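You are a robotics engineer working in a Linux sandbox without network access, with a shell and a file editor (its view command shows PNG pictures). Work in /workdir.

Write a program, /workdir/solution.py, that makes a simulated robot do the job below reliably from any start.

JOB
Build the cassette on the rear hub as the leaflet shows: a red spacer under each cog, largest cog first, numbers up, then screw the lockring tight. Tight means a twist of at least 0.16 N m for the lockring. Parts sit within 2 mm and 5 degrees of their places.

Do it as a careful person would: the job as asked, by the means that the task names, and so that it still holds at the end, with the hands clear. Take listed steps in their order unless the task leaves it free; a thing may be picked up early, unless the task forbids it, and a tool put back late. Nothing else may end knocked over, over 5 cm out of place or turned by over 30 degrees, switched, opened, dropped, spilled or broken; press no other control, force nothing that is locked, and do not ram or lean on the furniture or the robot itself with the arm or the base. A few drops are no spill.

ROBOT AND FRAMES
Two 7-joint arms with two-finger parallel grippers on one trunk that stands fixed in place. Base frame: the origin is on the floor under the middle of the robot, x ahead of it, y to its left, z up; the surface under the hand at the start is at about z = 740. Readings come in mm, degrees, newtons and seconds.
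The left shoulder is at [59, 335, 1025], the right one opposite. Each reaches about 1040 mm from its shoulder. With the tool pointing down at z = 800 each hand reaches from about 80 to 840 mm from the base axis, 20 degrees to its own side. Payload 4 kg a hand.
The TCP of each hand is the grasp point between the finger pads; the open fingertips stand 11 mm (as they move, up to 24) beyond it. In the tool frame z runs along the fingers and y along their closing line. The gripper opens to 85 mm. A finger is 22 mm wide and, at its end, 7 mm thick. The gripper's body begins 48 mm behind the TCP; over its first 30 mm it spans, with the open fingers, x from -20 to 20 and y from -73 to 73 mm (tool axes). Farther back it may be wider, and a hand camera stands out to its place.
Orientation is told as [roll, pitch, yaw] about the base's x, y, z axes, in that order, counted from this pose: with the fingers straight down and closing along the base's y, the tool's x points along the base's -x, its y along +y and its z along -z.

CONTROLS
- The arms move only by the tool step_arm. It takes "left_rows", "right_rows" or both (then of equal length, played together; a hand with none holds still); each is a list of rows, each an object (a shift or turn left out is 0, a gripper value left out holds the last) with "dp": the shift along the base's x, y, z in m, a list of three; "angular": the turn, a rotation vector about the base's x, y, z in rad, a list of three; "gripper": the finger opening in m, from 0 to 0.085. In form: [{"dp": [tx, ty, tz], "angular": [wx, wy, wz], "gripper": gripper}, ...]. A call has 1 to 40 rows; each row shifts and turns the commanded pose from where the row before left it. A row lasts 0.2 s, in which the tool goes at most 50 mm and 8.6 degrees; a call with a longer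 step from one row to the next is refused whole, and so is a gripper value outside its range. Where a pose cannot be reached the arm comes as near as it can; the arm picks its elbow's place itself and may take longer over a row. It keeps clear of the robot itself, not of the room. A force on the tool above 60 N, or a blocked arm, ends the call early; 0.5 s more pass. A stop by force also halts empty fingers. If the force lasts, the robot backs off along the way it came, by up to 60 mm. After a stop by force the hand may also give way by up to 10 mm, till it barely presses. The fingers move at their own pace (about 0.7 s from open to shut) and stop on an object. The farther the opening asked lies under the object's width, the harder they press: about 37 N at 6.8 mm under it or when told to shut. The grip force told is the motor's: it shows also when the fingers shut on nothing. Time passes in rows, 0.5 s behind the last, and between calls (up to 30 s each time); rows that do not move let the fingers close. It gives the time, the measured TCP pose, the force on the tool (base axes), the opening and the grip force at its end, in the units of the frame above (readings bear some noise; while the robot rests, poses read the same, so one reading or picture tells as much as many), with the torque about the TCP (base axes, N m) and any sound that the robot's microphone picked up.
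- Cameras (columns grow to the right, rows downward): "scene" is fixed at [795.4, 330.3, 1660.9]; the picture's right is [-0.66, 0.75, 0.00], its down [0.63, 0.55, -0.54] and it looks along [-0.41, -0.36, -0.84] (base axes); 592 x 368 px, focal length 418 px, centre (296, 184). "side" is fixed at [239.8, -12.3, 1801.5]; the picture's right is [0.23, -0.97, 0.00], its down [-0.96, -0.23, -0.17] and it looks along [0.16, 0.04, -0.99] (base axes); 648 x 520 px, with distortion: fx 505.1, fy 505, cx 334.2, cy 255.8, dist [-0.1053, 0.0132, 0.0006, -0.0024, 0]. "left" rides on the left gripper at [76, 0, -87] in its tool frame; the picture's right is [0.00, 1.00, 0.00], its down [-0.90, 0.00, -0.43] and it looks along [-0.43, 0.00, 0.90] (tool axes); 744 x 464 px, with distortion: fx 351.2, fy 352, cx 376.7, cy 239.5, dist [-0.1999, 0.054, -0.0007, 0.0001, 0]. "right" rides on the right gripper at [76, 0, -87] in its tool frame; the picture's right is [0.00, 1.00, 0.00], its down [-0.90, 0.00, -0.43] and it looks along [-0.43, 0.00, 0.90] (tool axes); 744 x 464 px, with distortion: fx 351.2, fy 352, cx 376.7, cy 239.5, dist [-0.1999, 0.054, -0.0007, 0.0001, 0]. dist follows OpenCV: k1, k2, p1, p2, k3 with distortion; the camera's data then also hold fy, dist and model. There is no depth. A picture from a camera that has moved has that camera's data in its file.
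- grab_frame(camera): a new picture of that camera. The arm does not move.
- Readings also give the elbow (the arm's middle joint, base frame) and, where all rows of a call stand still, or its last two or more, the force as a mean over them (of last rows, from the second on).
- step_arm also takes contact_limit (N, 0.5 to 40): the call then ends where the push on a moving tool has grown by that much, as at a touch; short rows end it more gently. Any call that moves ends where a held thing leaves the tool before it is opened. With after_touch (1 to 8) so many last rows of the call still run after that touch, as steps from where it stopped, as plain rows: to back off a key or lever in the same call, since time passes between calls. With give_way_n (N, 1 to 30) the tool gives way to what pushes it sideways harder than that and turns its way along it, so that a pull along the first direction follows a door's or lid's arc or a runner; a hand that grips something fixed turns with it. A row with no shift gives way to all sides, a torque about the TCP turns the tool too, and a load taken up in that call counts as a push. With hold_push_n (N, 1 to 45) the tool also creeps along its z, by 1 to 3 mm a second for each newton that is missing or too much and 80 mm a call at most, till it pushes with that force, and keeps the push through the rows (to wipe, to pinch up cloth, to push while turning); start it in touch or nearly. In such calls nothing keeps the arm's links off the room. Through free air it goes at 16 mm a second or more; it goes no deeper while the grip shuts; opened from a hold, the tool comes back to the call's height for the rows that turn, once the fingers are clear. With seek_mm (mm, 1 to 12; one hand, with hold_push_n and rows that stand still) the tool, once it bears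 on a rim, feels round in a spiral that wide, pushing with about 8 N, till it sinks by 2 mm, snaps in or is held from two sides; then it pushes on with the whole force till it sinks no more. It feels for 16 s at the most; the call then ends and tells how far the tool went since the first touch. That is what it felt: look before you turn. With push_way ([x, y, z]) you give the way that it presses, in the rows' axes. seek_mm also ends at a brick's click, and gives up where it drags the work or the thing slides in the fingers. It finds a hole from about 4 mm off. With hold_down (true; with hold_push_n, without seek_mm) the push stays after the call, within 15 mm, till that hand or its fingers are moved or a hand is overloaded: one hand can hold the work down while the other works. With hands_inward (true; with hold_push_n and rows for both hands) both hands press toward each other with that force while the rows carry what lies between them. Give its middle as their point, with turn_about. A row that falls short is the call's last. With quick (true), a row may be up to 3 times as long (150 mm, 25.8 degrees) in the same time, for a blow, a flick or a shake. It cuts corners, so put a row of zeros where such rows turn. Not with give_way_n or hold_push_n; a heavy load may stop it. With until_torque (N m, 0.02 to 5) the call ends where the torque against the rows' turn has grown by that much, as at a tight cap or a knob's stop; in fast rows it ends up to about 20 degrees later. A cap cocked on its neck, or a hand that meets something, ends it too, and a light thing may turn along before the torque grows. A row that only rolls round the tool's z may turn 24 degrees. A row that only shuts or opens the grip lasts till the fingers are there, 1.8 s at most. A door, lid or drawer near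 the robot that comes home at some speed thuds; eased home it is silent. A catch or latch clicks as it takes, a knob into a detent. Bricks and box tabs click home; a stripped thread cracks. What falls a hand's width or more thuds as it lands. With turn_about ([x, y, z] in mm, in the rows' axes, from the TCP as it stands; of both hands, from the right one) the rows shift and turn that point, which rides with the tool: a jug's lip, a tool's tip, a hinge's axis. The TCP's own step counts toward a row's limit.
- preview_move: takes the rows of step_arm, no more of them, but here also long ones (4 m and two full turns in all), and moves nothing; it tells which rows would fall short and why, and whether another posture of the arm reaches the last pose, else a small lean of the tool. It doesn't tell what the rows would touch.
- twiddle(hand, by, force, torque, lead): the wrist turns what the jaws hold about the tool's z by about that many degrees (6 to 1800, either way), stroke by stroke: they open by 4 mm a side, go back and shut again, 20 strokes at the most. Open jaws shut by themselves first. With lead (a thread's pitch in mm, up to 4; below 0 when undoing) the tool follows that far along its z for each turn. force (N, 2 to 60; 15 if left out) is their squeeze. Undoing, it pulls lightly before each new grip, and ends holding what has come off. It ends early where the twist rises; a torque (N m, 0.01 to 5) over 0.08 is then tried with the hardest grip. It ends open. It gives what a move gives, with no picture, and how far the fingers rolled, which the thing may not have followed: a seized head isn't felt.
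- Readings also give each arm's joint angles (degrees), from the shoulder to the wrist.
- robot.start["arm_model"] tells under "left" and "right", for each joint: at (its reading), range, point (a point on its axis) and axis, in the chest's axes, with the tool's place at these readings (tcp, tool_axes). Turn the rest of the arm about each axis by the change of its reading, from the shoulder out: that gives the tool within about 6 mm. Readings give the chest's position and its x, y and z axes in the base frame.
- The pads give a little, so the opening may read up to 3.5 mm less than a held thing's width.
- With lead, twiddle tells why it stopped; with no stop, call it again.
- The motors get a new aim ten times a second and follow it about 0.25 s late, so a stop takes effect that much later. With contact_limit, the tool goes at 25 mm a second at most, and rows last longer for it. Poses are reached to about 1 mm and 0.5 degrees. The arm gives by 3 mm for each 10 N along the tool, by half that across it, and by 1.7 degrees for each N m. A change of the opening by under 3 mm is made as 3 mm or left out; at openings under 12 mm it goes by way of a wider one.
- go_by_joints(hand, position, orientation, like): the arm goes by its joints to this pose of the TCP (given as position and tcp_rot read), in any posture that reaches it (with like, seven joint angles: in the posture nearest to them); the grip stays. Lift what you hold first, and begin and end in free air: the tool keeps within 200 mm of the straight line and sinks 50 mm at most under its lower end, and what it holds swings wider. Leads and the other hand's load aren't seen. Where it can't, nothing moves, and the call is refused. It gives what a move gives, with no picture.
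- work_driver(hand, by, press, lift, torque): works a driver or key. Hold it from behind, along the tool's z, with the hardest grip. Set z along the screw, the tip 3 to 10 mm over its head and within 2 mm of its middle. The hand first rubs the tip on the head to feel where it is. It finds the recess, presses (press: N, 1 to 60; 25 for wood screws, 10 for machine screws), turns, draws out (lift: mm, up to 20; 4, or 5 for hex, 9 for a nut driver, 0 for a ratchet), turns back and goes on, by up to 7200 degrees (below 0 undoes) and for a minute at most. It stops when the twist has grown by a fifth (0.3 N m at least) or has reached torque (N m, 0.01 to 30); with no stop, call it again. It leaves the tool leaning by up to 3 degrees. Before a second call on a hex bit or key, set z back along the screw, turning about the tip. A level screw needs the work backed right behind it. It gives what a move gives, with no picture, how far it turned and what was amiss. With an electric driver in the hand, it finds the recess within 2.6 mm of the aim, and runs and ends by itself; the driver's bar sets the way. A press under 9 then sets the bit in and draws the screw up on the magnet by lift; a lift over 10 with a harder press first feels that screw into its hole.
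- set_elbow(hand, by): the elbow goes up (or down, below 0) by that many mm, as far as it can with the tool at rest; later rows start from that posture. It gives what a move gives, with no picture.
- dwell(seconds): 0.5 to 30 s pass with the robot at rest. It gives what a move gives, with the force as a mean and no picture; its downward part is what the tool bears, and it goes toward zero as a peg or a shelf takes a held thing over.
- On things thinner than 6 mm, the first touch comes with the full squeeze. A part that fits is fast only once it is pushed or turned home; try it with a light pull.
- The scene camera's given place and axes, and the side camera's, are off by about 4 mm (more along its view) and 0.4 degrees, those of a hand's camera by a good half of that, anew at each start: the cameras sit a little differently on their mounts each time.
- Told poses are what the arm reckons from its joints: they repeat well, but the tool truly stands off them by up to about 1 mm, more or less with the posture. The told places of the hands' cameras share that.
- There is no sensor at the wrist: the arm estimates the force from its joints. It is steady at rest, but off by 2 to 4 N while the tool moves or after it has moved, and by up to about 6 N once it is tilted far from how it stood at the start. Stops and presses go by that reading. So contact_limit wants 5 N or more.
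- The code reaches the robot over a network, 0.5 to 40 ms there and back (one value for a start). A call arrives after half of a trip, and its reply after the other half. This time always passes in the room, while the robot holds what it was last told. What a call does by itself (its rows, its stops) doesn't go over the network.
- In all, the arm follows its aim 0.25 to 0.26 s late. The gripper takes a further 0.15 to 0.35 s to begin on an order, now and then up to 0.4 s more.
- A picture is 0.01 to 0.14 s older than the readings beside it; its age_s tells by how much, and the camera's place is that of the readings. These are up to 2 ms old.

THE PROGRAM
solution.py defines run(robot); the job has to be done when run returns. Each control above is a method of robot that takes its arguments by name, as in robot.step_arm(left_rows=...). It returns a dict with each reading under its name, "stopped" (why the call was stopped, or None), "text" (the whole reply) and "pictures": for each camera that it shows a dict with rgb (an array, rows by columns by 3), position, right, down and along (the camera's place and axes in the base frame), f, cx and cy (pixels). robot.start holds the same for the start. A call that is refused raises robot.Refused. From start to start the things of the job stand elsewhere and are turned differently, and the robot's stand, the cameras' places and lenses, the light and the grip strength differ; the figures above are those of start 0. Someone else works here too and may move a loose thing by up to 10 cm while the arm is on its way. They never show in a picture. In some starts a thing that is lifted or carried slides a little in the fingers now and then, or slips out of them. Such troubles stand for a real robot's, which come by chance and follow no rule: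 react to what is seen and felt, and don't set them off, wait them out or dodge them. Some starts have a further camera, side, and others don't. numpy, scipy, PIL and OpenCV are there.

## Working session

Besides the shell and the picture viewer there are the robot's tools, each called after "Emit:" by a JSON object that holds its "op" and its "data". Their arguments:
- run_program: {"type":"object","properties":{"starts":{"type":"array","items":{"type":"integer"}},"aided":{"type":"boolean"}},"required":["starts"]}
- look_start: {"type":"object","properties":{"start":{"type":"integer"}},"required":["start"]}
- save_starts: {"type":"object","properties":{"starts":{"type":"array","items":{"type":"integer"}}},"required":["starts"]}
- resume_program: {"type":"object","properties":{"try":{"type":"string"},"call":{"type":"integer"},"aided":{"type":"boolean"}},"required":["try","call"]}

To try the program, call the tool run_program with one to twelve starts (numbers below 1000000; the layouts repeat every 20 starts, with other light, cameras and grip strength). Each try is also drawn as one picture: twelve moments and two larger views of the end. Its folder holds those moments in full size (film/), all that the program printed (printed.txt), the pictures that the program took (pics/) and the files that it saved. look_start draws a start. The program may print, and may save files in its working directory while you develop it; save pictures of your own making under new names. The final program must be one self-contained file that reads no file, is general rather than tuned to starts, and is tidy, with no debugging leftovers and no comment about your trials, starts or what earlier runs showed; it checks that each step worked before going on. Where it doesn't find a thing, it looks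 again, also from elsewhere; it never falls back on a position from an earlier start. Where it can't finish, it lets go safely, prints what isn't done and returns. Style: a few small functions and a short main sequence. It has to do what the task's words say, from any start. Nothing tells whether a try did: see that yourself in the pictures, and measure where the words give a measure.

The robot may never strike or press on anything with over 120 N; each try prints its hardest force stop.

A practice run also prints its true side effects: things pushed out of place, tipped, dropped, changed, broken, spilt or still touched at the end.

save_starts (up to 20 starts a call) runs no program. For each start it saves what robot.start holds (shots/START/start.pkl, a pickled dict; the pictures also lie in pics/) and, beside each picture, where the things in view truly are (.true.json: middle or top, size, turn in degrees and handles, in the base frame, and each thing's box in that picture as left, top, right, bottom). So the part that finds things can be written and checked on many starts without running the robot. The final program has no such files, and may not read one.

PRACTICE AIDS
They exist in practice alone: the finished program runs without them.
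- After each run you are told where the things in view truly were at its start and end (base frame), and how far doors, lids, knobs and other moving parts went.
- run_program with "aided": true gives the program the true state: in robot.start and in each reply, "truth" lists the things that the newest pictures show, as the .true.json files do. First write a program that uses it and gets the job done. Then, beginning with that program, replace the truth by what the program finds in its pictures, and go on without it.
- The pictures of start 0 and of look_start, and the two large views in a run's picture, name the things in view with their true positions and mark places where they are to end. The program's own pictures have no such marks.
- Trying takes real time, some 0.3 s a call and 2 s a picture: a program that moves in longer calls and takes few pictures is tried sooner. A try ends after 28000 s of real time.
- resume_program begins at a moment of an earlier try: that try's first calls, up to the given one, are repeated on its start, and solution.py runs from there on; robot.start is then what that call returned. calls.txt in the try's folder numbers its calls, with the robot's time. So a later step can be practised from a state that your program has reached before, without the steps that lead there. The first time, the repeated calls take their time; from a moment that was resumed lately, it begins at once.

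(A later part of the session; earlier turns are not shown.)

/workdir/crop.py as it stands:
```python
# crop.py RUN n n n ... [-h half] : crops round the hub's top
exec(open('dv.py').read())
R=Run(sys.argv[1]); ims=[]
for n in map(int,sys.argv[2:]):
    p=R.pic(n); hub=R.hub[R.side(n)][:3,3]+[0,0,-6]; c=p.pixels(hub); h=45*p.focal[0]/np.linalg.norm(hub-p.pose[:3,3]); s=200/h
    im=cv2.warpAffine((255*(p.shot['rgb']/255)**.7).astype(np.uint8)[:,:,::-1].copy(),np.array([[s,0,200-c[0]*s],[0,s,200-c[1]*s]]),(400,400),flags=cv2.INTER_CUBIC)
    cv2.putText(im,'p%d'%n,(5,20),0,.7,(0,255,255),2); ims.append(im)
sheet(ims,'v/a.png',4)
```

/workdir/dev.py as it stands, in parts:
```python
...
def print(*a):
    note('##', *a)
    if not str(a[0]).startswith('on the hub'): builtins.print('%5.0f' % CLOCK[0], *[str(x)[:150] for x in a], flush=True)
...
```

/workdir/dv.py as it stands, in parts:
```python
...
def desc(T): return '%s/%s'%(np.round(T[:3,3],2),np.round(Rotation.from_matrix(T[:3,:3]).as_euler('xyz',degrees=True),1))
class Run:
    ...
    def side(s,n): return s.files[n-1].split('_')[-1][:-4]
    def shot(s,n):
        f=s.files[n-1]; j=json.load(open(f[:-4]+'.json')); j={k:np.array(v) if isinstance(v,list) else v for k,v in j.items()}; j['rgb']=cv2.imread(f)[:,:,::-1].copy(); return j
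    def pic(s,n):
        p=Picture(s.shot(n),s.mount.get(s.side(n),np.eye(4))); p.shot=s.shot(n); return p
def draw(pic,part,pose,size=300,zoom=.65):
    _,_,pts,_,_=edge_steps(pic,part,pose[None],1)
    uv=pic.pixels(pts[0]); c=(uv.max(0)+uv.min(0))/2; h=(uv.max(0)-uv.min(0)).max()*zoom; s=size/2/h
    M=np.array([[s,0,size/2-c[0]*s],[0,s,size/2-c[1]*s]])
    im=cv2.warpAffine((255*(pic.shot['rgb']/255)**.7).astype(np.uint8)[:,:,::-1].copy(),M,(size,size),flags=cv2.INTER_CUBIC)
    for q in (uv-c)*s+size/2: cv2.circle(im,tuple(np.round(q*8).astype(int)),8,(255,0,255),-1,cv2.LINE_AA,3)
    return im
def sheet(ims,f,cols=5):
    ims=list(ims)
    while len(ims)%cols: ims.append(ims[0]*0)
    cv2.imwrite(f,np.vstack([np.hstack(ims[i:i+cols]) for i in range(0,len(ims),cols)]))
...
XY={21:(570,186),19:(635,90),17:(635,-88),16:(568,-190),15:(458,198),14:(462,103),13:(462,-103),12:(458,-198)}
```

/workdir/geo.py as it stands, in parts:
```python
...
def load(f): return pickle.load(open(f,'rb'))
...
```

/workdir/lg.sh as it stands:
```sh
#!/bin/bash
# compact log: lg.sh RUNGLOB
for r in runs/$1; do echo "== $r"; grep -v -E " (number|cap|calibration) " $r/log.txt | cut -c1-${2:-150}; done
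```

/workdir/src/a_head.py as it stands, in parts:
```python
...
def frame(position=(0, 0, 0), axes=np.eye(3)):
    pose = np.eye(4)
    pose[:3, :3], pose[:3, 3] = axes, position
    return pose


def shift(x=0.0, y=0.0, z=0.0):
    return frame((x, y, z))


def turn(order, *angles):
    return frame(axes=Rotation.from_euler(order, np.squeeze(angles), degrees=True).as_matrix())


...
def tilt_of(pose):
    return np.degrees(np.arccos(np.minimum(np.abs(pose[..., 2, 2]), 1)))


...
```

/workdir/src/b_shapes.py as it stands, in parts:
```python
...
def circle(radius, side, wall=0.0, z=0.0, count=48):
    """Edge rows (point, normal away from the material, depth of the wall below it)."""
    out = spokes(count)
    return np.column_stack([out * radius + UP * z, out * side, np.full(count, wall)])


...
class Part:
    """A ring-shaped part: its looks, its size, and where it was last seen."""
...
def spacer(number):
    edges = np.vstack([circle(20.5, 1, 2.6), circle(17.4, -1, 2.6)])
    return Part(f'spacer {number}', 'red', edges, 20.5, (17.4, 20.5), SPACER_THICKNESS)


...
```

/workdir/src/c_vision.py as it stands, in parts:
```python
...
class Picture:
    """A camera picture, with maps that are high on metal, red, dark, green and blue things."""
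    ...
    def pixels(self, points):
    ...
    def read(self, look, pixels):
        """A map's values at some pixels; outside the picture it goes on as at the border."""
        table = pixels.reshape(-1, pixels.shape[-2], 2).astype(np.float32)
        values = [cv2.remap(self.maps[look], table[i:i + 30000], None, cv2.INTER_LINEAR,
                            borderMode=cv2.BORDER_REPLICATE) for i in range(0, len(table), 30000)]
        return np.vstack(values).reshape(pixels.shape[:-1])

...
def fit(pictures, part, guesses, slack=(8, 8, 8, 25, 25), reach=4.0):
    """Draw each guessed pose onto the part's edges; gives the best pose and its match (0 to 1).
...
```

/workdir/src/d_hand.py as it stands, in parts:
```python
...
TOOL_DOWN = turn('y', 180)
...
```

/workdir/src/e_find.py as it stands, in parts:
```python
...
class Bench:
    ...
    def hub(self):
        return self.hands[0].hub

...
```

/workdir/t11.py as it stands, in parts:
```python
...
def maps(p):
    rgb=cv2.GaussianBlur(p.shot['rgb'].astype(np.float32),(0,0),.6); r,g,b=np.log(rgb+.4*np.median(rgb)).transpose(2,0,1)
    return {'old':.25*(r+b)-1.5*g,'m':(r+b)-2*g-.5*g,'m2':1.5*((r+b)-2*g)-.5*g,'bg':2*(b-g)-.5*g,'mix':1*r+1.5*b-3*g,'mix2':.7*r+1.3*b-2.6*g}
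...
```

View /workdir/v/a.png

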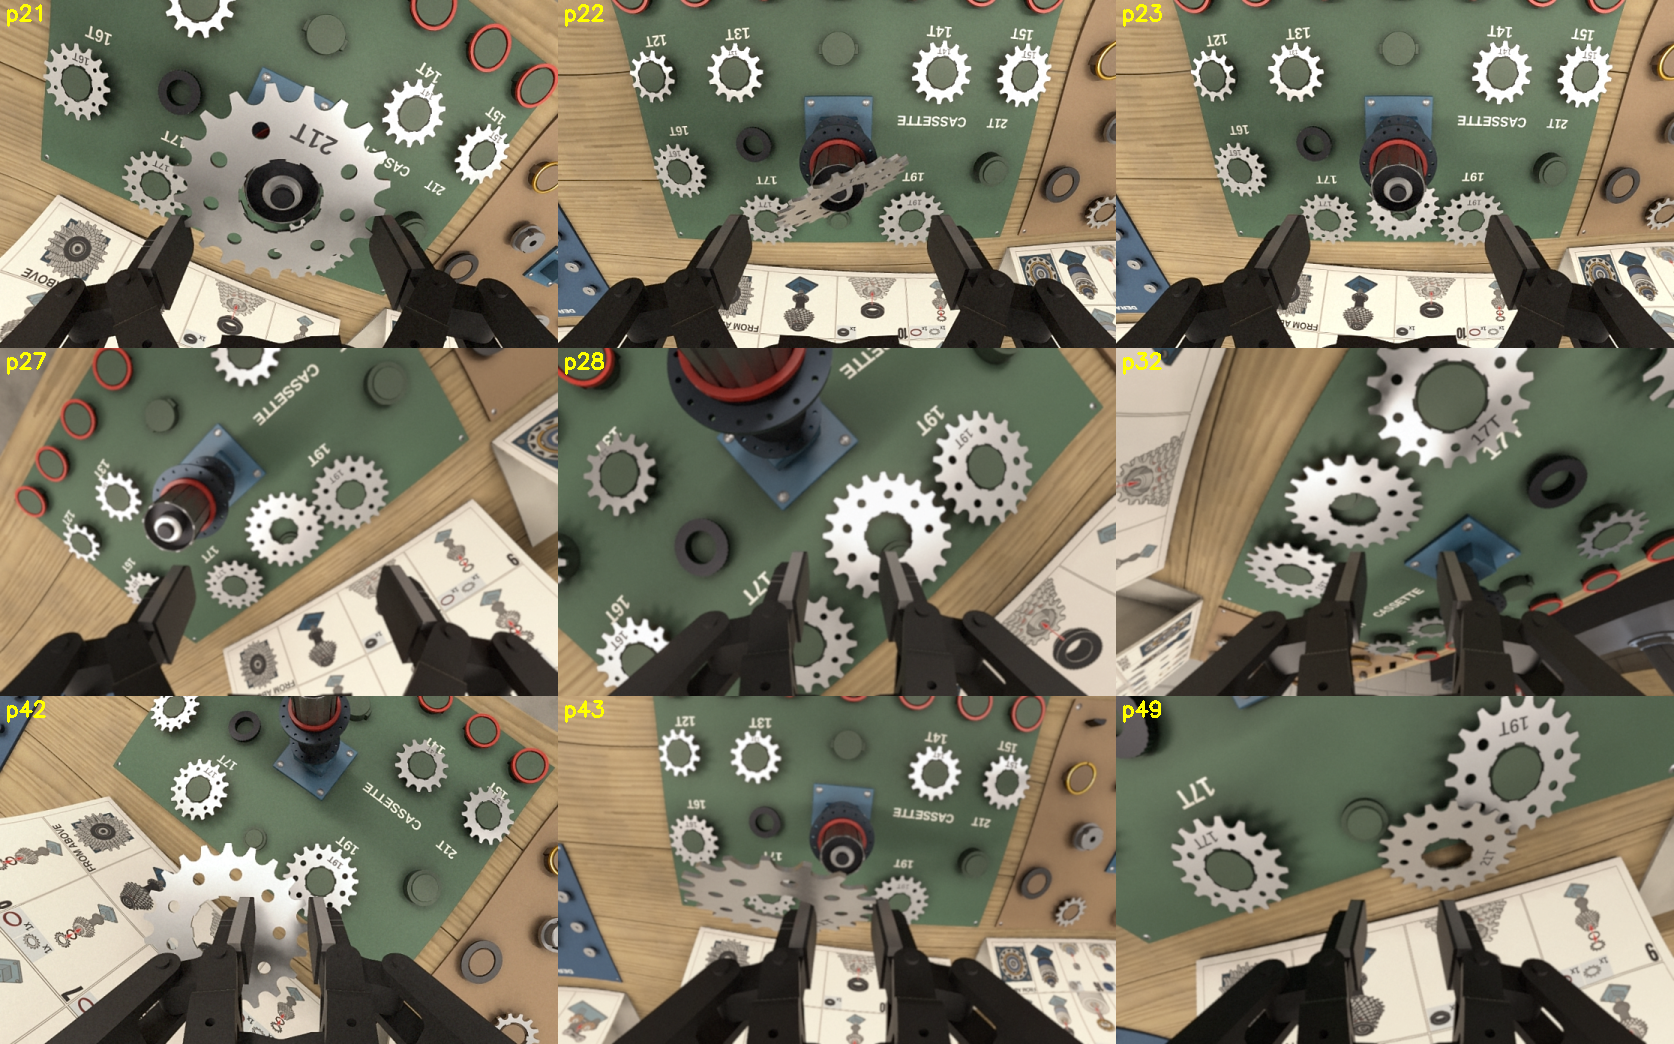

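```bash
cd /workdir && for s in 208 211 219; do ./lg.sh 051_start$s 140 | grep -B11 -A7 "spacer.*not seen"; done; ./lg.sh 051_start211 140 | grep -B5 -A6 "grasp missed"
```

```text
  421 p49 examine spacer 5 [323.2, 187.6, 758.5]/[0.0, 0.0, 0.0] 1.0 [1.0, 1.0]
  421 p49 plan spacer 5 across left [323.2, 187.6, 770.4]/[0.0, 0.0, 0.0] cost 3.03 room 3.53
  428 p49 picked [323.7, 187.6, 770.7]/[-0.3, 0.3, -0.4] 41.3 [1.4, 4.1, 1.5]
  437 p50 load [-0.7, -0.7, 0.7]/[0.4, 0.7, -0.0] 0.9
  440 p50 aim [-0.0, 0.2, -1.7]/[0.2, -0.2, 0.1]
  442 p50 depth 2.83 [0.4, 1.1, 2.0] tips 7.71
  442 p51 load [0.0, 0.2, 2.8]/[-0.4, 13.4, -0.1] 0.58
  442 p51 seen -0.01 [-0.1, -0.2, -3.4]/[-0.1, 13.5, -0.0]
  445 p51 aim [-0.3, 0.1, -0.7]/[0.1, 0.1, 0.0]
  448 p51 depth 1.51 [-0.4, 3.0, -0.7] tips 4.31
  448 p52 load [2.4, 0.2, -1.0]/[0.2, 15.0, 0.1] 0.34
  448 p52 ## spacer 5: it is not seen in the fingers
  466 p53 seated [-0.0, -0.0, -0.3]/[-0.0, 0.1, -0.0] 0.03
  473 p55 found spacer 5 [323.2, 187.9, 754.3]/[1.4, 0.6, -0.2] 0.79
  476 p55 plan spacer 5 across left [323.3, 187.6, 767.4]/[1.5, -0.4, 39.7] cost 4.33 room 2.67
  481 p57 examine spacer 5 [322.4, 187.4, 758.3]/[0.0, -0.0, 0.3] 0.95 [0.8905079960823059, 0.9990987777709961]
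  481 p57 plan spacer 5 across left [322.4, 187.4, 770.2]/[0.0, -0.0, 40.3] cost 3.61 room 2.64
  488 p57 picked [322.1, 187.8, 770.5]/[-0.1, -0.1, 40.5] 40.8 [-0.1, 1.6, -0.4]
  497 p58 load [-0.3, -0.4, 0.7]/[0.5, 0.9, -0.2] 1.0
  195 p23 seated [-0.2, -0.3, 0.7]/[0.1, 0.1, -1.3] 0.89
  195 p23 ## on the hub: 21T cog
  198 p23 plan spacer 2 across right [277.5, -312.3, 769.9]/[-1.5, 19.0, -40.4] cost 8.4 room 3.5
  203 p25 examine spacer 2 [275.2, -308.0, 757.7]/[-0.0, -0.0, -0.3] 0.95 [0.9573825001716614, 0.9265413880348206]
  203 p25 plan spacer 2 across right [277.5, -304.1, 769.1]/[0.0, -20.0, -120.3] cost 7.71 room 3.44
  216 p25 picked [277.7, -304.0, 769.0]/[-0.1, -20.1, -120.2] 40.7 [1.1, 1.3, 4.1]
  225 p26 load [2.5, 2.4, 5.8]/[-1.1, 1.6, -0.2] 0.74
  227 p27 load [0.4, 0.0, -0.5]/[0.2, -0.9, 0.2] 0.79
  229 p27 aim [0.5, 0.7, -2.0]/[-0.1, -0.1, -0.3]
  232 p27 depth 4.28 [1.3, 2.4, 3.8] tips 11.75
  232 p28 load [-1.3, -1.3, 1.7]/[10.6, -6.2, -0.5] 0.39
  232 p28 ## spacer 2: it is not seen in the fingers
  252 p29 seated [0.0, 0.0, 0.3]/[0.0, -0.0, -0.0] 0.03
  259 p30 found spacer 2 [282.7, -309.8, 752.2]/[-1.8, 23.9, -3.6] 0.74
  262 p30 plan spacer 2 across right [285.4, -309.6, 769.6]/[1.7, -13.9, 176.7] cost 8.54 room 3.13
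  269 p32 examine spacer 2 [284.0, -307.5, 756.7]/[-1.6, 25.2, -3.8] 0.98 [1.0, 0.9525881409645081]
  269 p32 plan spacer 2 across right [289.1, -307.5, 770.1]/[1.6, -25.2, 176.2] cost 6.78 room 1.14
  276 p32 picked [289.8, -307.4, 769.4]/[1.2, -25.0, 176.3] 41.0 [-0.4, 1.3, 1.5]
  284 p33 load [0.8, -0.4, 0.4]/[0.5, 0.3, 0.0] 0.94
  765 p93 plan spacer 4 across right [374.0, -88.1, 770.4]/[-0.0, -0.0, -0.5] cost 4.18 room 2.1
  772 p93 picked [373.8, -87.6, 770.9]/[-0.0, 0.4, -0.5] 41.3 [-1.0, -0.4, 2.1]
  780 p94 load [-1.2, -0.1, 4.0]/[-0.1, 2.8, 0.1] 0.8
  782 p95 load [-0.1, 0.3, -0.6]/[-0.1, 0.3, -0.0] 0.78
  784 p95 aim [0.1, -0.4, -1.7]/[-0.2, -0.2, 0.1]
  787 p95 depth 3.22 [-2.6, 0.2, 10.4] tips 8.8
  787 p96 load [0.1, -0.5, 2.9]/[0.5, 13.9, 0.0] 0.57
  787 p96 seen 0.36 [-0.4, -0.5, -3.7]/[0.6, 13.9, -0.2]
  790 p96 aim [1.3, 0.3, -1.4]/[0.2, -0.0, -0.2]
  792 p96 depth 2.11 [-0.5, 0.0, 8.4] tips 5.34
  792 p97 load [-0.8, 0.1, 11.0]/[-1.7, 0.0, 0.5] 0.2
  792 p97 ## spacer 4: it is not seen in the fingers
  810 p98 seated [-0.0, -0.0, -0.4]/[-0.0, 0.1, -0.0] 0.03
  814 p99 found spacer 4 [374.2, -89.0, 755.7]/[-1.1, 0.1, -0.2] 0.79
  817 p99 plan spacer 4 across right [374.3, -88.8, 767.5]/[-0.9, -0.6, -40.1] cost 4.25 room 2.86
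  822 p101 examine spacer 4 [374.5, -88.6, 757.2]/[-0.0, -0.0, 0.2] 0.99 [0.9758421778678894, 0.9997267723083496]
  822 p101 plan spacer 4 across right [374.5, -88.6, 769.1]/[-0.0, -0.0, -39.8] cost 4.26 room 2.33
  829 p101 picked [374.5, -89.4, 769.2]/[-0.2, -0.0, -40.0] 40.8 [-1.1, 0.2, 1.1]
  838 p102 load [-1.5, -0.1, 2.3]/[0.1, 1.4, -0.2] 0.98
  740 p89 ## on the hub: 12T cog
  740 p89 plan lockring across right [441.3, -9.3, 770.7]/[-0.8, -10.1, -79.9] cost 8.42 room 5.07
  746 p91 examine lockring [443.3, -12.2, 754.4]/[0.0, 0.0, 0.4] 0.82 [0.8855437636375427, 0.7495620846748352]
  746 p91 plan lockring across right [443.8, -9.3, 769.3]/[-0.0, -10.0, -99.6] cost 8.04 room 10.94
  755 p91 picked [443.5, -8.3, 769.8]/[0.0, -10.2, -99.2] 28.4 [0.1, -0.7, 1.6]
  757 p91 ## lockring: the grasp missed
  762 p92 seated [-0.0, -0.2, -3.5]/[-0.3, -3.1, 0.0] 0.17
  767 p93 found lockring [511.6, 28.4, 755.0]/[-0.1, -0.0, -0.0] 0.84
  767 p93 plan lockring across left [511.6, 28.5, 768.8]/[0.0, 0.1, 100.0] cost 4.01 room 7.42
  774 p95 examine lockring [512.4, 28.3, 754.9]/[0.0, -0.0, 0.2] 0.89 [0.8952117562294006, 0.8827969431877136]
  774 p95 plan lockring across left [512.4, 28.3, 768.7]/[-0.0, -0.0, 100.2] cost 3.54 room 7.88
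  781 p95 picked [512.6, 28.7, 768.5]/[-0.2, 0.2, 100.2] 39.6 [1.3, 0.4, 0.0]
```

```bash
cd /workdir && python crop.py 051_start208 50 51 52 58 && cp v/a.png v/a1.png && python crop.py 051_start211 26 27 28 33 && cp v/a.png v/a2.png && python crop.py 051_start219 94 95 96 97 && python -c "
import cv2,numpy as np
cv2.imwrite('v/a.png',np.vstack([cv2.imread('v/%s.png'%n) for n in ('a1','a2','a')]))"; for s in 208:436:449 211:224:233 219:779:793; do IFS=: read a b c <<< $s; awk -v b=$b -v c=$c '$1>=b && $1<=c' runs/051_start$a/log.txt | grep " cap "; done
```

```text
  437 p50 cap [474.7, 49.2, 890.5]/[0.0, -0.0, -0.1] 0.98
  225 p26 cap [425.0, -102.2, 890.9]/[-0.0, 0.0, -0.1] 0.56
  227 p27 cap [425.1, -102.1, 890.9]/[-0.0, 0.0, -0.1] 0.69
  780 p94 cap [525.2, 49.7, 890.5]/[-0.0, -0.0, -0.0] 1.0
  782 p95 cap [524.9, 49.8, 890.5]/[-0.0, -0.0, -0.0] 0.94
```

View /workdir/v/a.png

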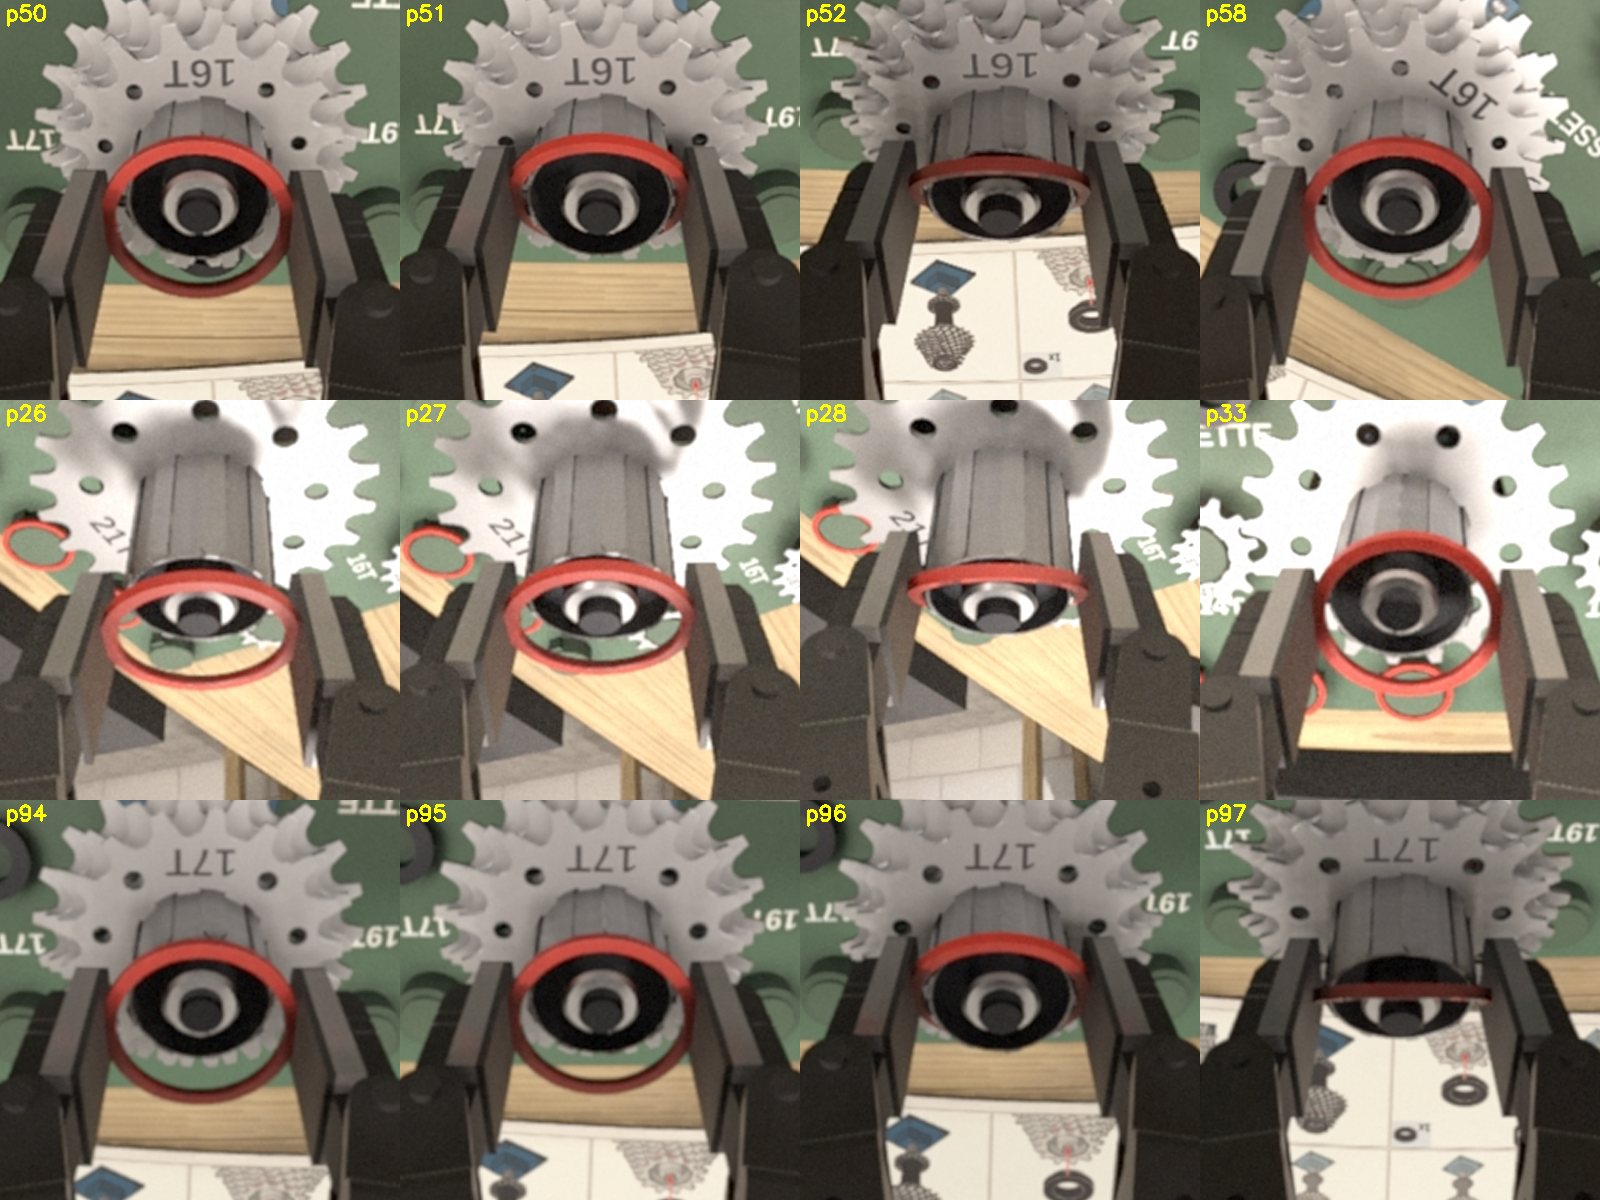

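```bash
cd /workdir && cat > st1.py <<'EOF'
import glob,re,json,sys,numpy as np
rows=[]
def vecs(l): return [np.array(json.loads(x)) for x in re.findall(r'\[[^\[\]]*\]',l)]
for f in sorted(sum([glob.glob('runs/%s/log.txt'%g) for g in sys.argv[1:]],[])):
    cur=None
    for l in open(f):
        w=l.split()
        if len(w)<3: continue
        if w[2]=='examine': cur=dict(name=' '.join(w[3:5]),run=f[5:17],load=np.zeros(3),n=0,ez=vecs(l)[0][2])
        elif cur is None: continue
        elif w[2]=='picked': v=vecs(l); cur['yaw']=v[1][2]; cur['lean']=np.hypot(*v[1][:2]); cur['pz']=v[0][2]
        elif w[2]=='load' and 'aim' not in cur: cur['load']+=vecs(l)[0]; cur['m']=float(w[-1])
        elif w[2]=='aim' and 'aim' not in cur: cur['aim']=vecs(l)[0]
        elif w[2]=='depth' and 'depth' not in cur: cur['depth']=float(w[3])
        elif w[2]=='seen': cur['seen']=1
        elif w[2]=='down': cur['down']=vecs(l)[0]; cur['d']=float(w[3]); rows.append(cur); cur=None
        elif w[2]=='##' and 'aim' in cur: cur['down']=np.full(3,np.nan); cur['d']=0; cur['seen']=1; rows.append(cur); cur=None
def cam(r,v):
    a=np.radians(r['yaw']); return np.array([-np.cos(a)*v[0]-np.sin(a)*v[1], -np.sin(a)*v[0]+np.cos(a)*v[1]])
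for kind in ('spacer','cog','21T'):
    R=[r for r in rows if kind in r['name'] and (kind!='cog' or '21T' not in r['name']) and 'yaw' in r and 'seen' not in r and r['d']>6 and r['lean']<3]
    X=np.array([[*cam(r,r['down']),*cam(r,r['load']),r['load'][2],*cam(r,r['aim'])] for r in R])
    print(kind,len(R),'down cam,side | load cam,side,z | aim cam,side\n mean',X.mean(0).round(2),'\n sd  ',X.std(0).round(2),'\n corr with down cam',np.corrcoef(X.T)[0].round(2))
    A=np.column_stack([np.ones(len(X)),X[:,2],X[:,4],X[:,5]]); c=np.linalg.lstsq(A,X[:,0],rcond=None)[0]; print(' regress const,loadcam,loadz,aimcam',c.round(2),'resid',(X[:,0]-A@c).std().round(2))
for r in rows:
    if 'seen' in r and r.get('depth',9)<4.5 and not r['name'].startswith(('12T','spacer 8','13T','spacer 7')): print(r['run'],r['name'],'lean %.0f'%r['lean'],'load',cam(r,r['load']).round(1),r['load'][2].round(1),'aim',cam(r,r['aim']).round(1),r['depth'],'m',r['m'])
EOF
python st1.py '04[89]*' '05[01]*'
```

```text
spacer 109 down cam,side | load cam,side,z | aim cam,side
 mean [ 0.19 -0.02  0.03 -0.06  0.41  0.07 -0.05] 
 sd   [0.52 0.15 0.58 0.5  1.35 0.45 0.4 ] 
 corr with down cam [ 1.   -0.09  0.64 -0.1   0.41  0.17  0.04]
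 regress const,loadcam,loadz,aimcam [0.15 0.51 0.06 0.04] resid 0.4
cog 87 down cam,side | load cam,side,z | aim cam,side
 mean [-0.14  0.01 -0.47  0.08 -0.41 -0.02  0.03] 
 sd   [0.36 0.3  0.48 0.61 0.81 0.45 0.46] 
 corr with down cam [ 1.    0.01  0.22 -0.05  0.05 -0.29 -0.18]
 regress const,loadcam,loadz,aimcam [-0.03  0.23  0.01 -0.29] resid 0.33
21T 24 down cam,side | load cam,side,z | aim cam,side
 mean [-0.18 -0.11  1.06 -0.05  0.28 -0.03  0.06] 
 sd   [0.68 0.38 0.37 0.28 0.58 0.41 0.39] 
 corr with down cam [ 1.    0.43  0.31 -0.22  0.19  0.12 -0.34]
 regress const,loadcam,loadz,aimcam [-0.82  0.59  0.06  0.28] resid 0.63
049_start202 spacer 2 lean 0 load [ 0.7 -0.9] 1.1 aim [ 0.2 -0.1] 3.1 m 0.97
049_start204 19T cog lean 0 load [ 0.1 -0.8] 1.0 aim [ 0.2 -0.5] -0.17 m 0.75
049_start204 17T cog lean 0 load [-0.2 -0.6] 0.1 aim [-0.9  0.3] -0.34 m 0.85
049_start204 14T cog lean 0 load [ 0.1 -0.4] -0.4 aim [0.1 0.7] 1.22 m 0.79
049_start207 14T cog lean 0 load [-1.5 -0.5] -2.0 aim [-1.   0.6] 2.14 m 0.78
049_start216 spacer 1 lean 0 load [0.5 0.4] 0.7 aim [-0.2  0.2] 1.55 m 0.95
049_start216 19T cog lean 0 load [-0.8  0.6] -1.0 aim [-0.4  0.4] 0.53 m 0.79
049_start217 15T cog lean 0 load [-0.3  0.1] -0.2 aim [-0.2 -0.5] 1.16 m 0.88
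050_start208 spacer 1 lean 0 load [ 0.8 -0.3] 1.7 aim [0.8 0.2] 2.22 m 0.88
051_start202 16T cog lean 0 load [-0.8  0.4] -1.0 aim [0.1 0.1] 1.0 m 0.79
051_start205 15T cog lean 0 load [-0.1  0.2] -0.2 aim [ 0.7 -0.5] 0.88 m 0.87
051_start206 19T cog lean 0 load [-1.1 -0.2] -0.3 aim [-0.3 -0.3] 0.9 m 0.76
051_start206 15T cog lean 0 load [-0.5 -0.2] -0.4 aim [-0.1  0.9] 3.07 m 0.89
051_start208 spacer 5 lean 0 load [ 0.7 -0.7] 0.7 aim [0.  0.2] 2.83 m 0.9
051_start211 spacer 1 lean 0 load [ 1.1 -0.2] 1.2 aim [ 0.6 -0.4] 3.47 m 0.84
051_start211 spacer 2 lean 20 load [3.5 1.3] 5.3 aim [0.9 0.1] 4.28 m 0.79
051_start218 16T cog lean 0 load [-0.1  0.5] 0.2 aim [1.2 0.5] 0.91 m 0.78
051_start219 spacer 3 lean 0 load [ 0.9 -0.1] 2.1 aim [1.4 0.7] 3.59 m 0.79
051_start219 17T cog lean 0 load [ 0.6 -0.4] 1.7 aim [0.1 0.6] 0.26 m 0.81
051_start219 spacer 4 lean 0 load [1.3 0.2] 3.4 aim [-0.1 -0.4] 3.22 m 0.78
051_start219 14T cog lean 0 load [-0.4 -0.2] -1.1 aim [-0.3 -0.9] 0.5 m 0.83
051_start221 14T cog lean 0 load [-0.6  0.5] -0.4 aim [ 0.5 -0.4] 0.77 m 0.88
```

```bash
cd /workdir && cat > t20.py <<'EOF'
exec(open('dv.py').read())
ims=[]
sp=spacer(1)
for run,n in (('051_start219',94),('051_start219',74),('051_start208',50),('051_start211',26),('051_start214',17)):
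    R=Run(run); p=R.pic(n); hub=R.hub[R.side(n)]
    g=[hub@shift(x,y,z) for x in (-2,2) for y in (-2,2) for z in (3,6)]
    pose,m=fit([p],sp,g); print(run,n,desc(np.linalg.inv(hub)@pose),m)
    im=draw(p,sp,pose,400,.6); ims.append(im)
    q=Picture(p.shot); mp=p.maps['red']; lo,hi=-.3,1.0
    p2=R.pic(n); p2.shot=dict(p.shot); p2.shot['rgb']=np.repeat((255*np.clip((mp-lo)/(hi-lo),0,1)**(1/.7))[...,None],3,2)
    ims.append(draw(p2,sp,pose,400,.6))
sheet(ims,'v/a.png',4)
EOF
python t20.py
```

```text
051_start219 94 [-0.19 -0.14  6.71]/[0.4 1.  0. ] 0.7463677
051_start219 74 [ 0.13 -0.54  6.53]/[0.4 1.5 0. ] 0.9519523
051_start208 50 [ 0.51 -0.44  3.59]/[0.3 0.1 0. ] 0.88161796
051_start211 26 [2.23 2.85 7.65]/[-1.3  1.5 -0. ] 0.729099
051_start214 17 [-1.76  0.2   4.78]/[ 0.2 -0.3 -0. ] 0.82614475
```

View /workdir/v/a.png

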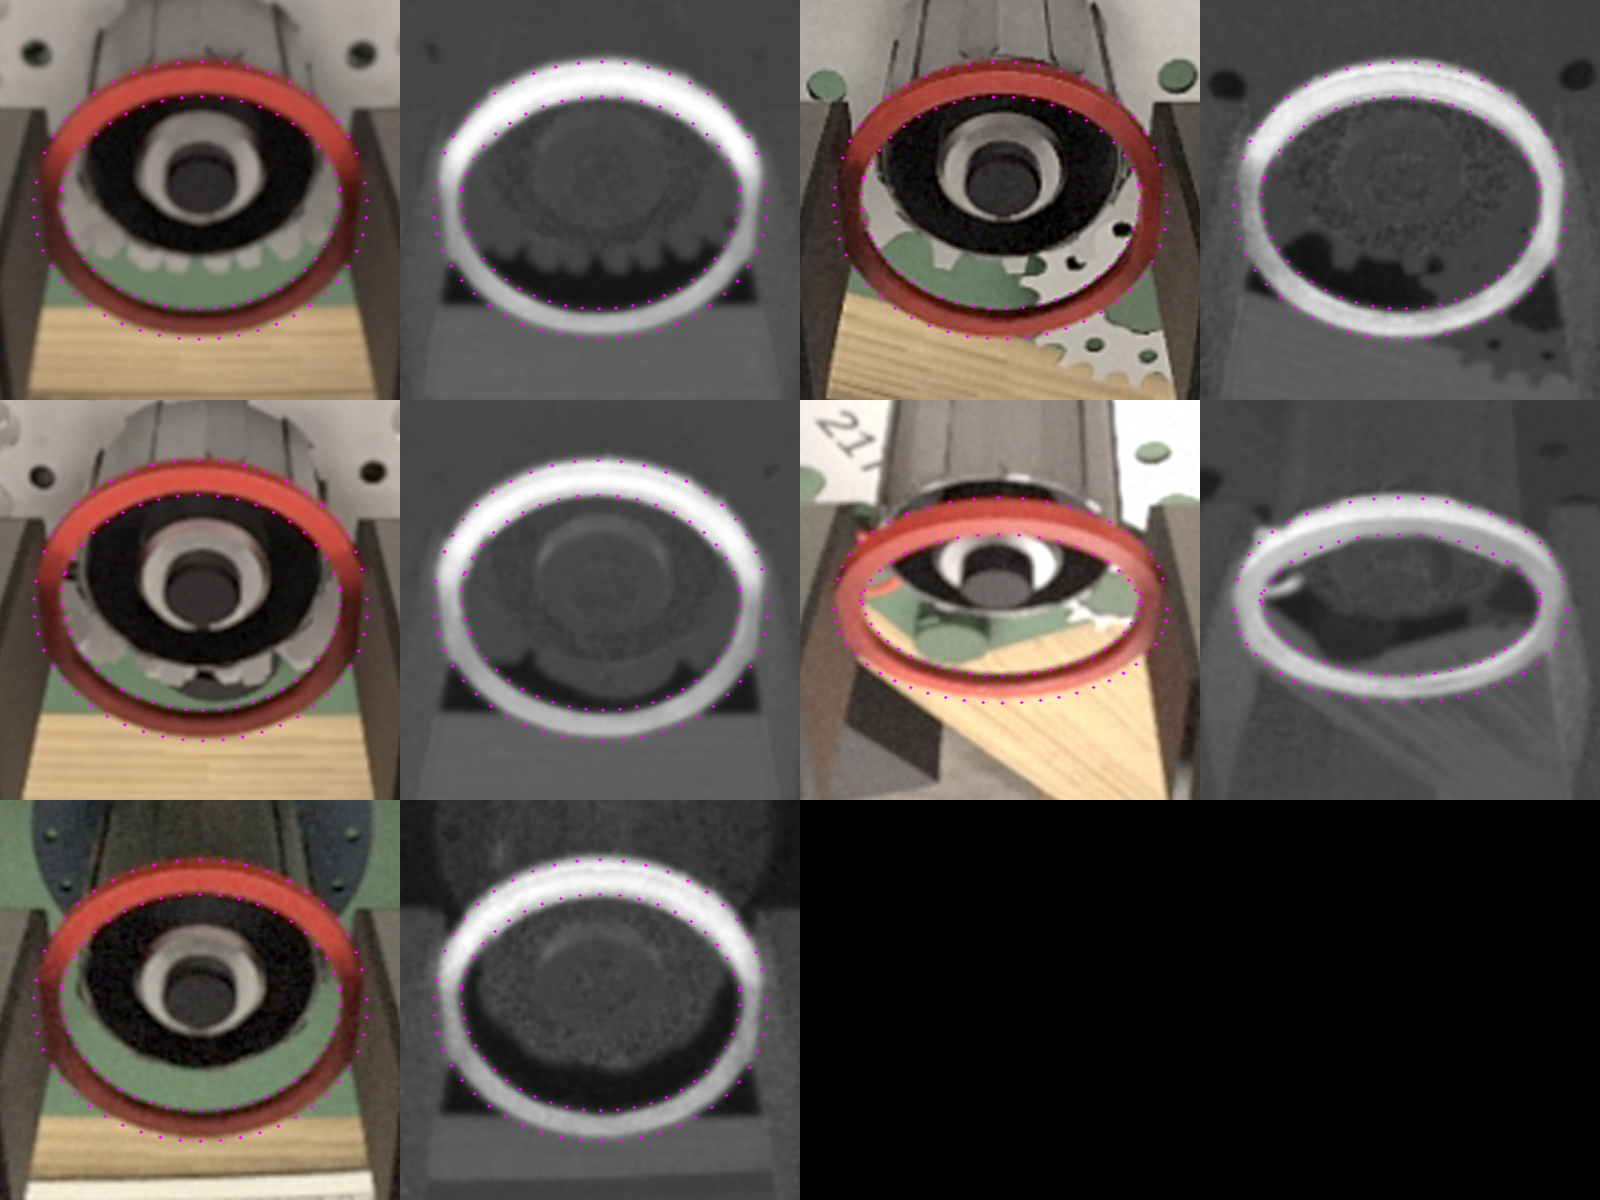

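```bash
cd /workdir && cat > mkset.py <<'EOF'
exec(open('dv.py').read())
LAY={0:(0,0),1:(50,50),2:(100,50),3:(-50,-50),4:(-100,-50),5:(50,50),6:(-100,50),7:(0,100),8:(-50,50),9:(0,0),10:(100,-50),11:(-100,-100),12:(-100,-50),13:(100,-100),14:(-50,0),15:(50,50),16:(50,0),17:(0,-50),18:(50,-50),19:(0,50)}
SP=[(374,69*k) for k in range(-3,4)]+[(442,0)]
def vecs(l): return [np.array(json.loads(x)) for x in re.findall(r'\[[^\[\]]*\]',l)]
MOUNT=frame((76,0,-87),np.column_stack([[0,1,0],[-np.cos(np.radians(25.5)),0,-np.sin(np.radians(25.5))],[-np.sin(np.radians(25.5)),0,np.cos(np.radians(25.5))]]))
out=[]
for d in sorted(glob.glob('runs/04[89]*')+glob.glob('runs/05[1]*')):
    R=Run(d[5:]); off=np.array([*LAY[int(d.split('start')[1])%20],0]); cur=None
    for l in R.log:
        w=l.split()
        if len(w)<3: continue
        n=int(w[1][1:])
        if w[2]=='examine': v=vecs(l); cur=dict(name=' '.join(w[3:5]),run=d[5:],ex=shift(*v[0])@turn('xyz',v[1]),exn=n)
        elif cur is None: continue
        elif w[2]=='picked': v=vecs(l); cur['pick']=shift(*v[0])@turn('xyz',v[1])@TOOL_DOWN
        elif w[2]=='load' and 'aim' not in cur:
            cur['n']=n; cur['load']=cur.get('load',np.eye(4))@shift(*vecs(l)[0])@turn('xyz',vecs(l)[1])
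        elif w[2]=='aim' and 'aim' not in cur: cur['aim']=vecs(l)[0]
        elif w[2]=='seen': cur['seen']=1
        elif w[2]=='down' and 'n' in cur:
            cur['down']=vecs(l)[0]; cur['d']=float(w[3]); side=R.side(cur['n']); arm=R.hub[side][:3,3]-(np.array([525,0,894])+off)
            if 'spacer' in cur['name']: c=[np.array([*p,756.3])+off for p in SP]
            elif 'cog' in cur['name']: c=[np.array([*XY[int(cur['name'][:2])],761.9])+off]
            else: cur=None; continue
            c=min(c,key=lambda c:np.linalg.norm(c-cur['ex'][:3,3]))
            if np.linalg.norm(c-cur['ex'][:3,3])<6 and tilt_of(cur['ex'])<3:
                cur['true']=c+arm; cur['side']=side; cur['mount']=R.mount[side]; cur['file']=R.files[cur['n']-1]; cur['hub']=R.hub[side]; out.append(cur)
            cur=None
pickle.dump(out,open('set.pkl','wb')); print(len(out))
for kind in ('spacer','cog'):
    S=[c for c in out if kind in c['name'] and '21T' not in c['name']]
    E=np.array([c['ex'][:3,3]-c['true'] for c in S]); print(kind,'examine err',E.mean(0),E.std(0))
    E=np.array([(c['ex']@c['load'])[:3,3]-c['true'] for c in S]); print(kind,'load err',E.mean(0),E.std(0))
j=json.load(open(out[0]['file'][:-4]+'.json')); print(j)
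EOF
python mkset.py
```

```text
328
spacer examine err [-0.08 -0.05  0.85] [0.39 0.22 0.77]
spacer load err [-0.14 -0.07  1.3 ] [0.61 0.55 1.26]
cog examine err [-0.18  0.01 -0.05] [0.34 0.24 0.67]
cog load err [ 0.24  0.06 -0.39] [0.49 0.67 0.8 ]
{'position': [448.7, 0.1, 995.9], 'right': [-0.0031, 1.0, 0.0005], 'down': [0.9014, 0.0025, 0.433], 'along': [0.433, 0.0018, -0.9014], 'f': 351.2, 'cx': 376.7, 'cy': 239.5, 'fy': 352.0, 'dist': [-0.1999, 0.054, -0.0007, 0.0001, 0], 'model': 'radial', 'age_s': 0.036}
```

```bash
cd /workdir && cat > t21.py <<'EOF'
exec(open('dv.py').read())
S=[c for c in pickle.load(open('set.pkl','rb')) if 'spacer' in c['name']]
def shot(f):
    j=json.load(open(f[:-4]+'.json')); j={k:np.array(v) if isinstance(v,list) else v for k,v in j.items()}; j['rgb']=cv2.imread(f)[:,:,::-1].copy(); return j
sp=spacer(1); D=[]
for c in S:
    s=shot(c['file']); p=Picture(s,c['mount']); est=c['ex']@c['load']
    pose,m=fit([p],sp,[c['hub']@shift(x,y,z) for x in (-2,2) for y in (-2,2) for z in (3,6)])
    ref=pose.copy(); ref[:3,3]+=c['true']-est[:3,3]
    ray=pose[:3,3]-p.pose[:3,3]; ray/=np.linalg.norm(ray)
    uv=p.pixels(pose[:3,3]).astype(int)
    D.append(dict(shot=s,mount=c['mount'],ref=ref,old=pose,ray=ray,run=c['run'],name=c['name'],down=c['down'],d=c['d'],seen='seen' in c))
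pickle.dump(D,open('sp.pkl','wb'))
E=np.array([(d['old']-d['ref'])[:3,3]@d['ray'] for d in D]); print(len(D),E.mean(),E.std())
for r in sorted({d['run'] for d in D}): print(r,np.round([e for e,d in zip(E,D) if d['run']==r],1))
EOF
python t21.py
cat > t22.py <<'EOF'
exec(open('dv.py').read())
D=pickle.load(open('sp.pkl','rb'))[::2]
P=[Picture(d['shot'],d['mount']) for d in D]
def ev(label,part,pics=P):
    E=[];M=[];T=[]
    for d,p in zip(D,pics):
        pose,m=fit([p],part,[d['ref']]); E.append((pose-d['ref'])[:3,3]@d['ray']); M.append(m); T.append(tilt_of(pose))
    print(label,'ray err %.2f sd %.2f match %.3f min %.2f tilt %.2f'%(np.mean(E),np.std(E),np.mean(M),np.min(M),np.mean(T)),flush=True)
def ring(ro,ri,wo,wi): return Part('s','red',np.vstack([circle(ro,1,wo),circle(ri,-1,wi)]),20.5,(17.4,20.5),2.62)
if __name__=='__main__':
  for a in ((20.5,17.4,2.6,2.6),(20.5,17.7,2.6,2.6),(20.5,18,2.6,2.6),(20.2,17.6,2.6,2.6),(20.5,18,3,3),(20.5,18,2.2,2.2),(20.5,18.3,2.6,2.6),(20.5,17.7,2.2,2.2)): ev(a,ring(*a))
EOF
python t22.py
```

```text
164 -1.154166230407604 1.1756303467062996
048_start0 [-2.2 -2.7 -0.2 -2.8 -1.1 -1.1  0. ]
048_start151 [-2.  -0.6 -1.8  0.4 -1.4 -2.1 -0.9 -1.4]
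048_start60 [-1.1 -1.9  0.  -1.6  0.5 -1.1  0.5 -0.8]
049_start202 [-1.2 -2.1]
049_start203 [-1.1 -1.8 -2.  -1.9 -1.  -2.3 -0.9 -2. ]
049_start204 [-1.  -1.3 -1.4 -1.5 -0.7 -1.3 -1.8 -1.9]
049_start206 [0.  0.1]
049_start207 [ 0.1 -2.2 -0.8 -0.5 -0.8 -1.2  0.  -1.3]
049_start208 [-1.6 -3.9]
049_start210 [-1.8 -1.4 -0.5 -1.6 -0.6 -1.1 -0.8 -1.2]
049_start213 [-0.7 -1.2 -1.6 -0.7 -1.7 -0.3 -0.3 -0.6]
049_start216 [-2.  -1.9 -1.8 -8.3 -2.1 -1.1 -1.7 -1. ]
049_start217 [-0.7 -1.3 -1.2 -2.3 -1.4 -1.2 -1.5 -2.1]
051_start202 [-1.6 -2.4 -0.6 -0.9 -1.6 -1.6 -0.9 -1.1]
051_start205 [-2.1 -0.5 -1.8 -1.3 -0.5 -0.5  0.2 -1.2]
051_start206 [ 0.9  0.9 -0.4 -1.5 -0.5  0.7  1.4  0.5]
051_start208 [-2.1 -1.2 -2.1 -0.8 -2.3 -1.3 -2.2 -4.3]
051_start211 [-2.2 -0.3 -1.  -0.2 -1.2 -1.3 -0.5]
051_start212 [ 0.1 -0.8 -0.1  0.   0.6 -1.1  0.3 -1.1]
051_start214 [-0.5 -0.9 -0.6 -1.2 -1.4 -0.8 -2.4 -0.4]
051_start218 [-1.5 -0.5 -0.6 -0.5 -0.6  0.9 -0.  -1. ]
051_start219 [-6.2 -4.8 -2.6 -2.2 -1.8 -0.9 -1.4 -1.6]
051_start221 [-0.5  1.6 -0.7 -1.4 -0.5 -1.3  1.  -0.5]
(20.5, 17.4, 2.6, 2.6) ray err -1.25 sd 1.31 match 0.932 min 0.78 tilt 0.69
(20.5, 17.7, 2.6, 2.6) ray err -0.22 sd 1.34 match 0.965 min 0.85 tilt 0.68
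(20.5, 18, 2.6, 2.6) ray err 0.82 sd 1.35 match 0.979 min 0.89 tilt 0.67
(20.2, 17.6, 2.6, 2.6) ray err -1.52 sd 1.29 match 0.974 min 0.75 tilt 0.68
(20.5, 18, 3, 3) ray err 0.74 sd 1.35 match 0.971 min 0.85 tilt 0.67
(20.5, 18, 2.2, 2.2) ray err 0.92 sd 1.36 match 0.975 min 0.91 tilt 0.68
(20.5, 18.3, 2.6, 2.6) ray err 1.87 sd 1.37 match 0.960 min 0.87 tilt 0.65
(20.5, 17.7, 2.2, 2.2) ray err -0.12 sd 1.34 match 0.975 min 0.91 tilt 0.70
```

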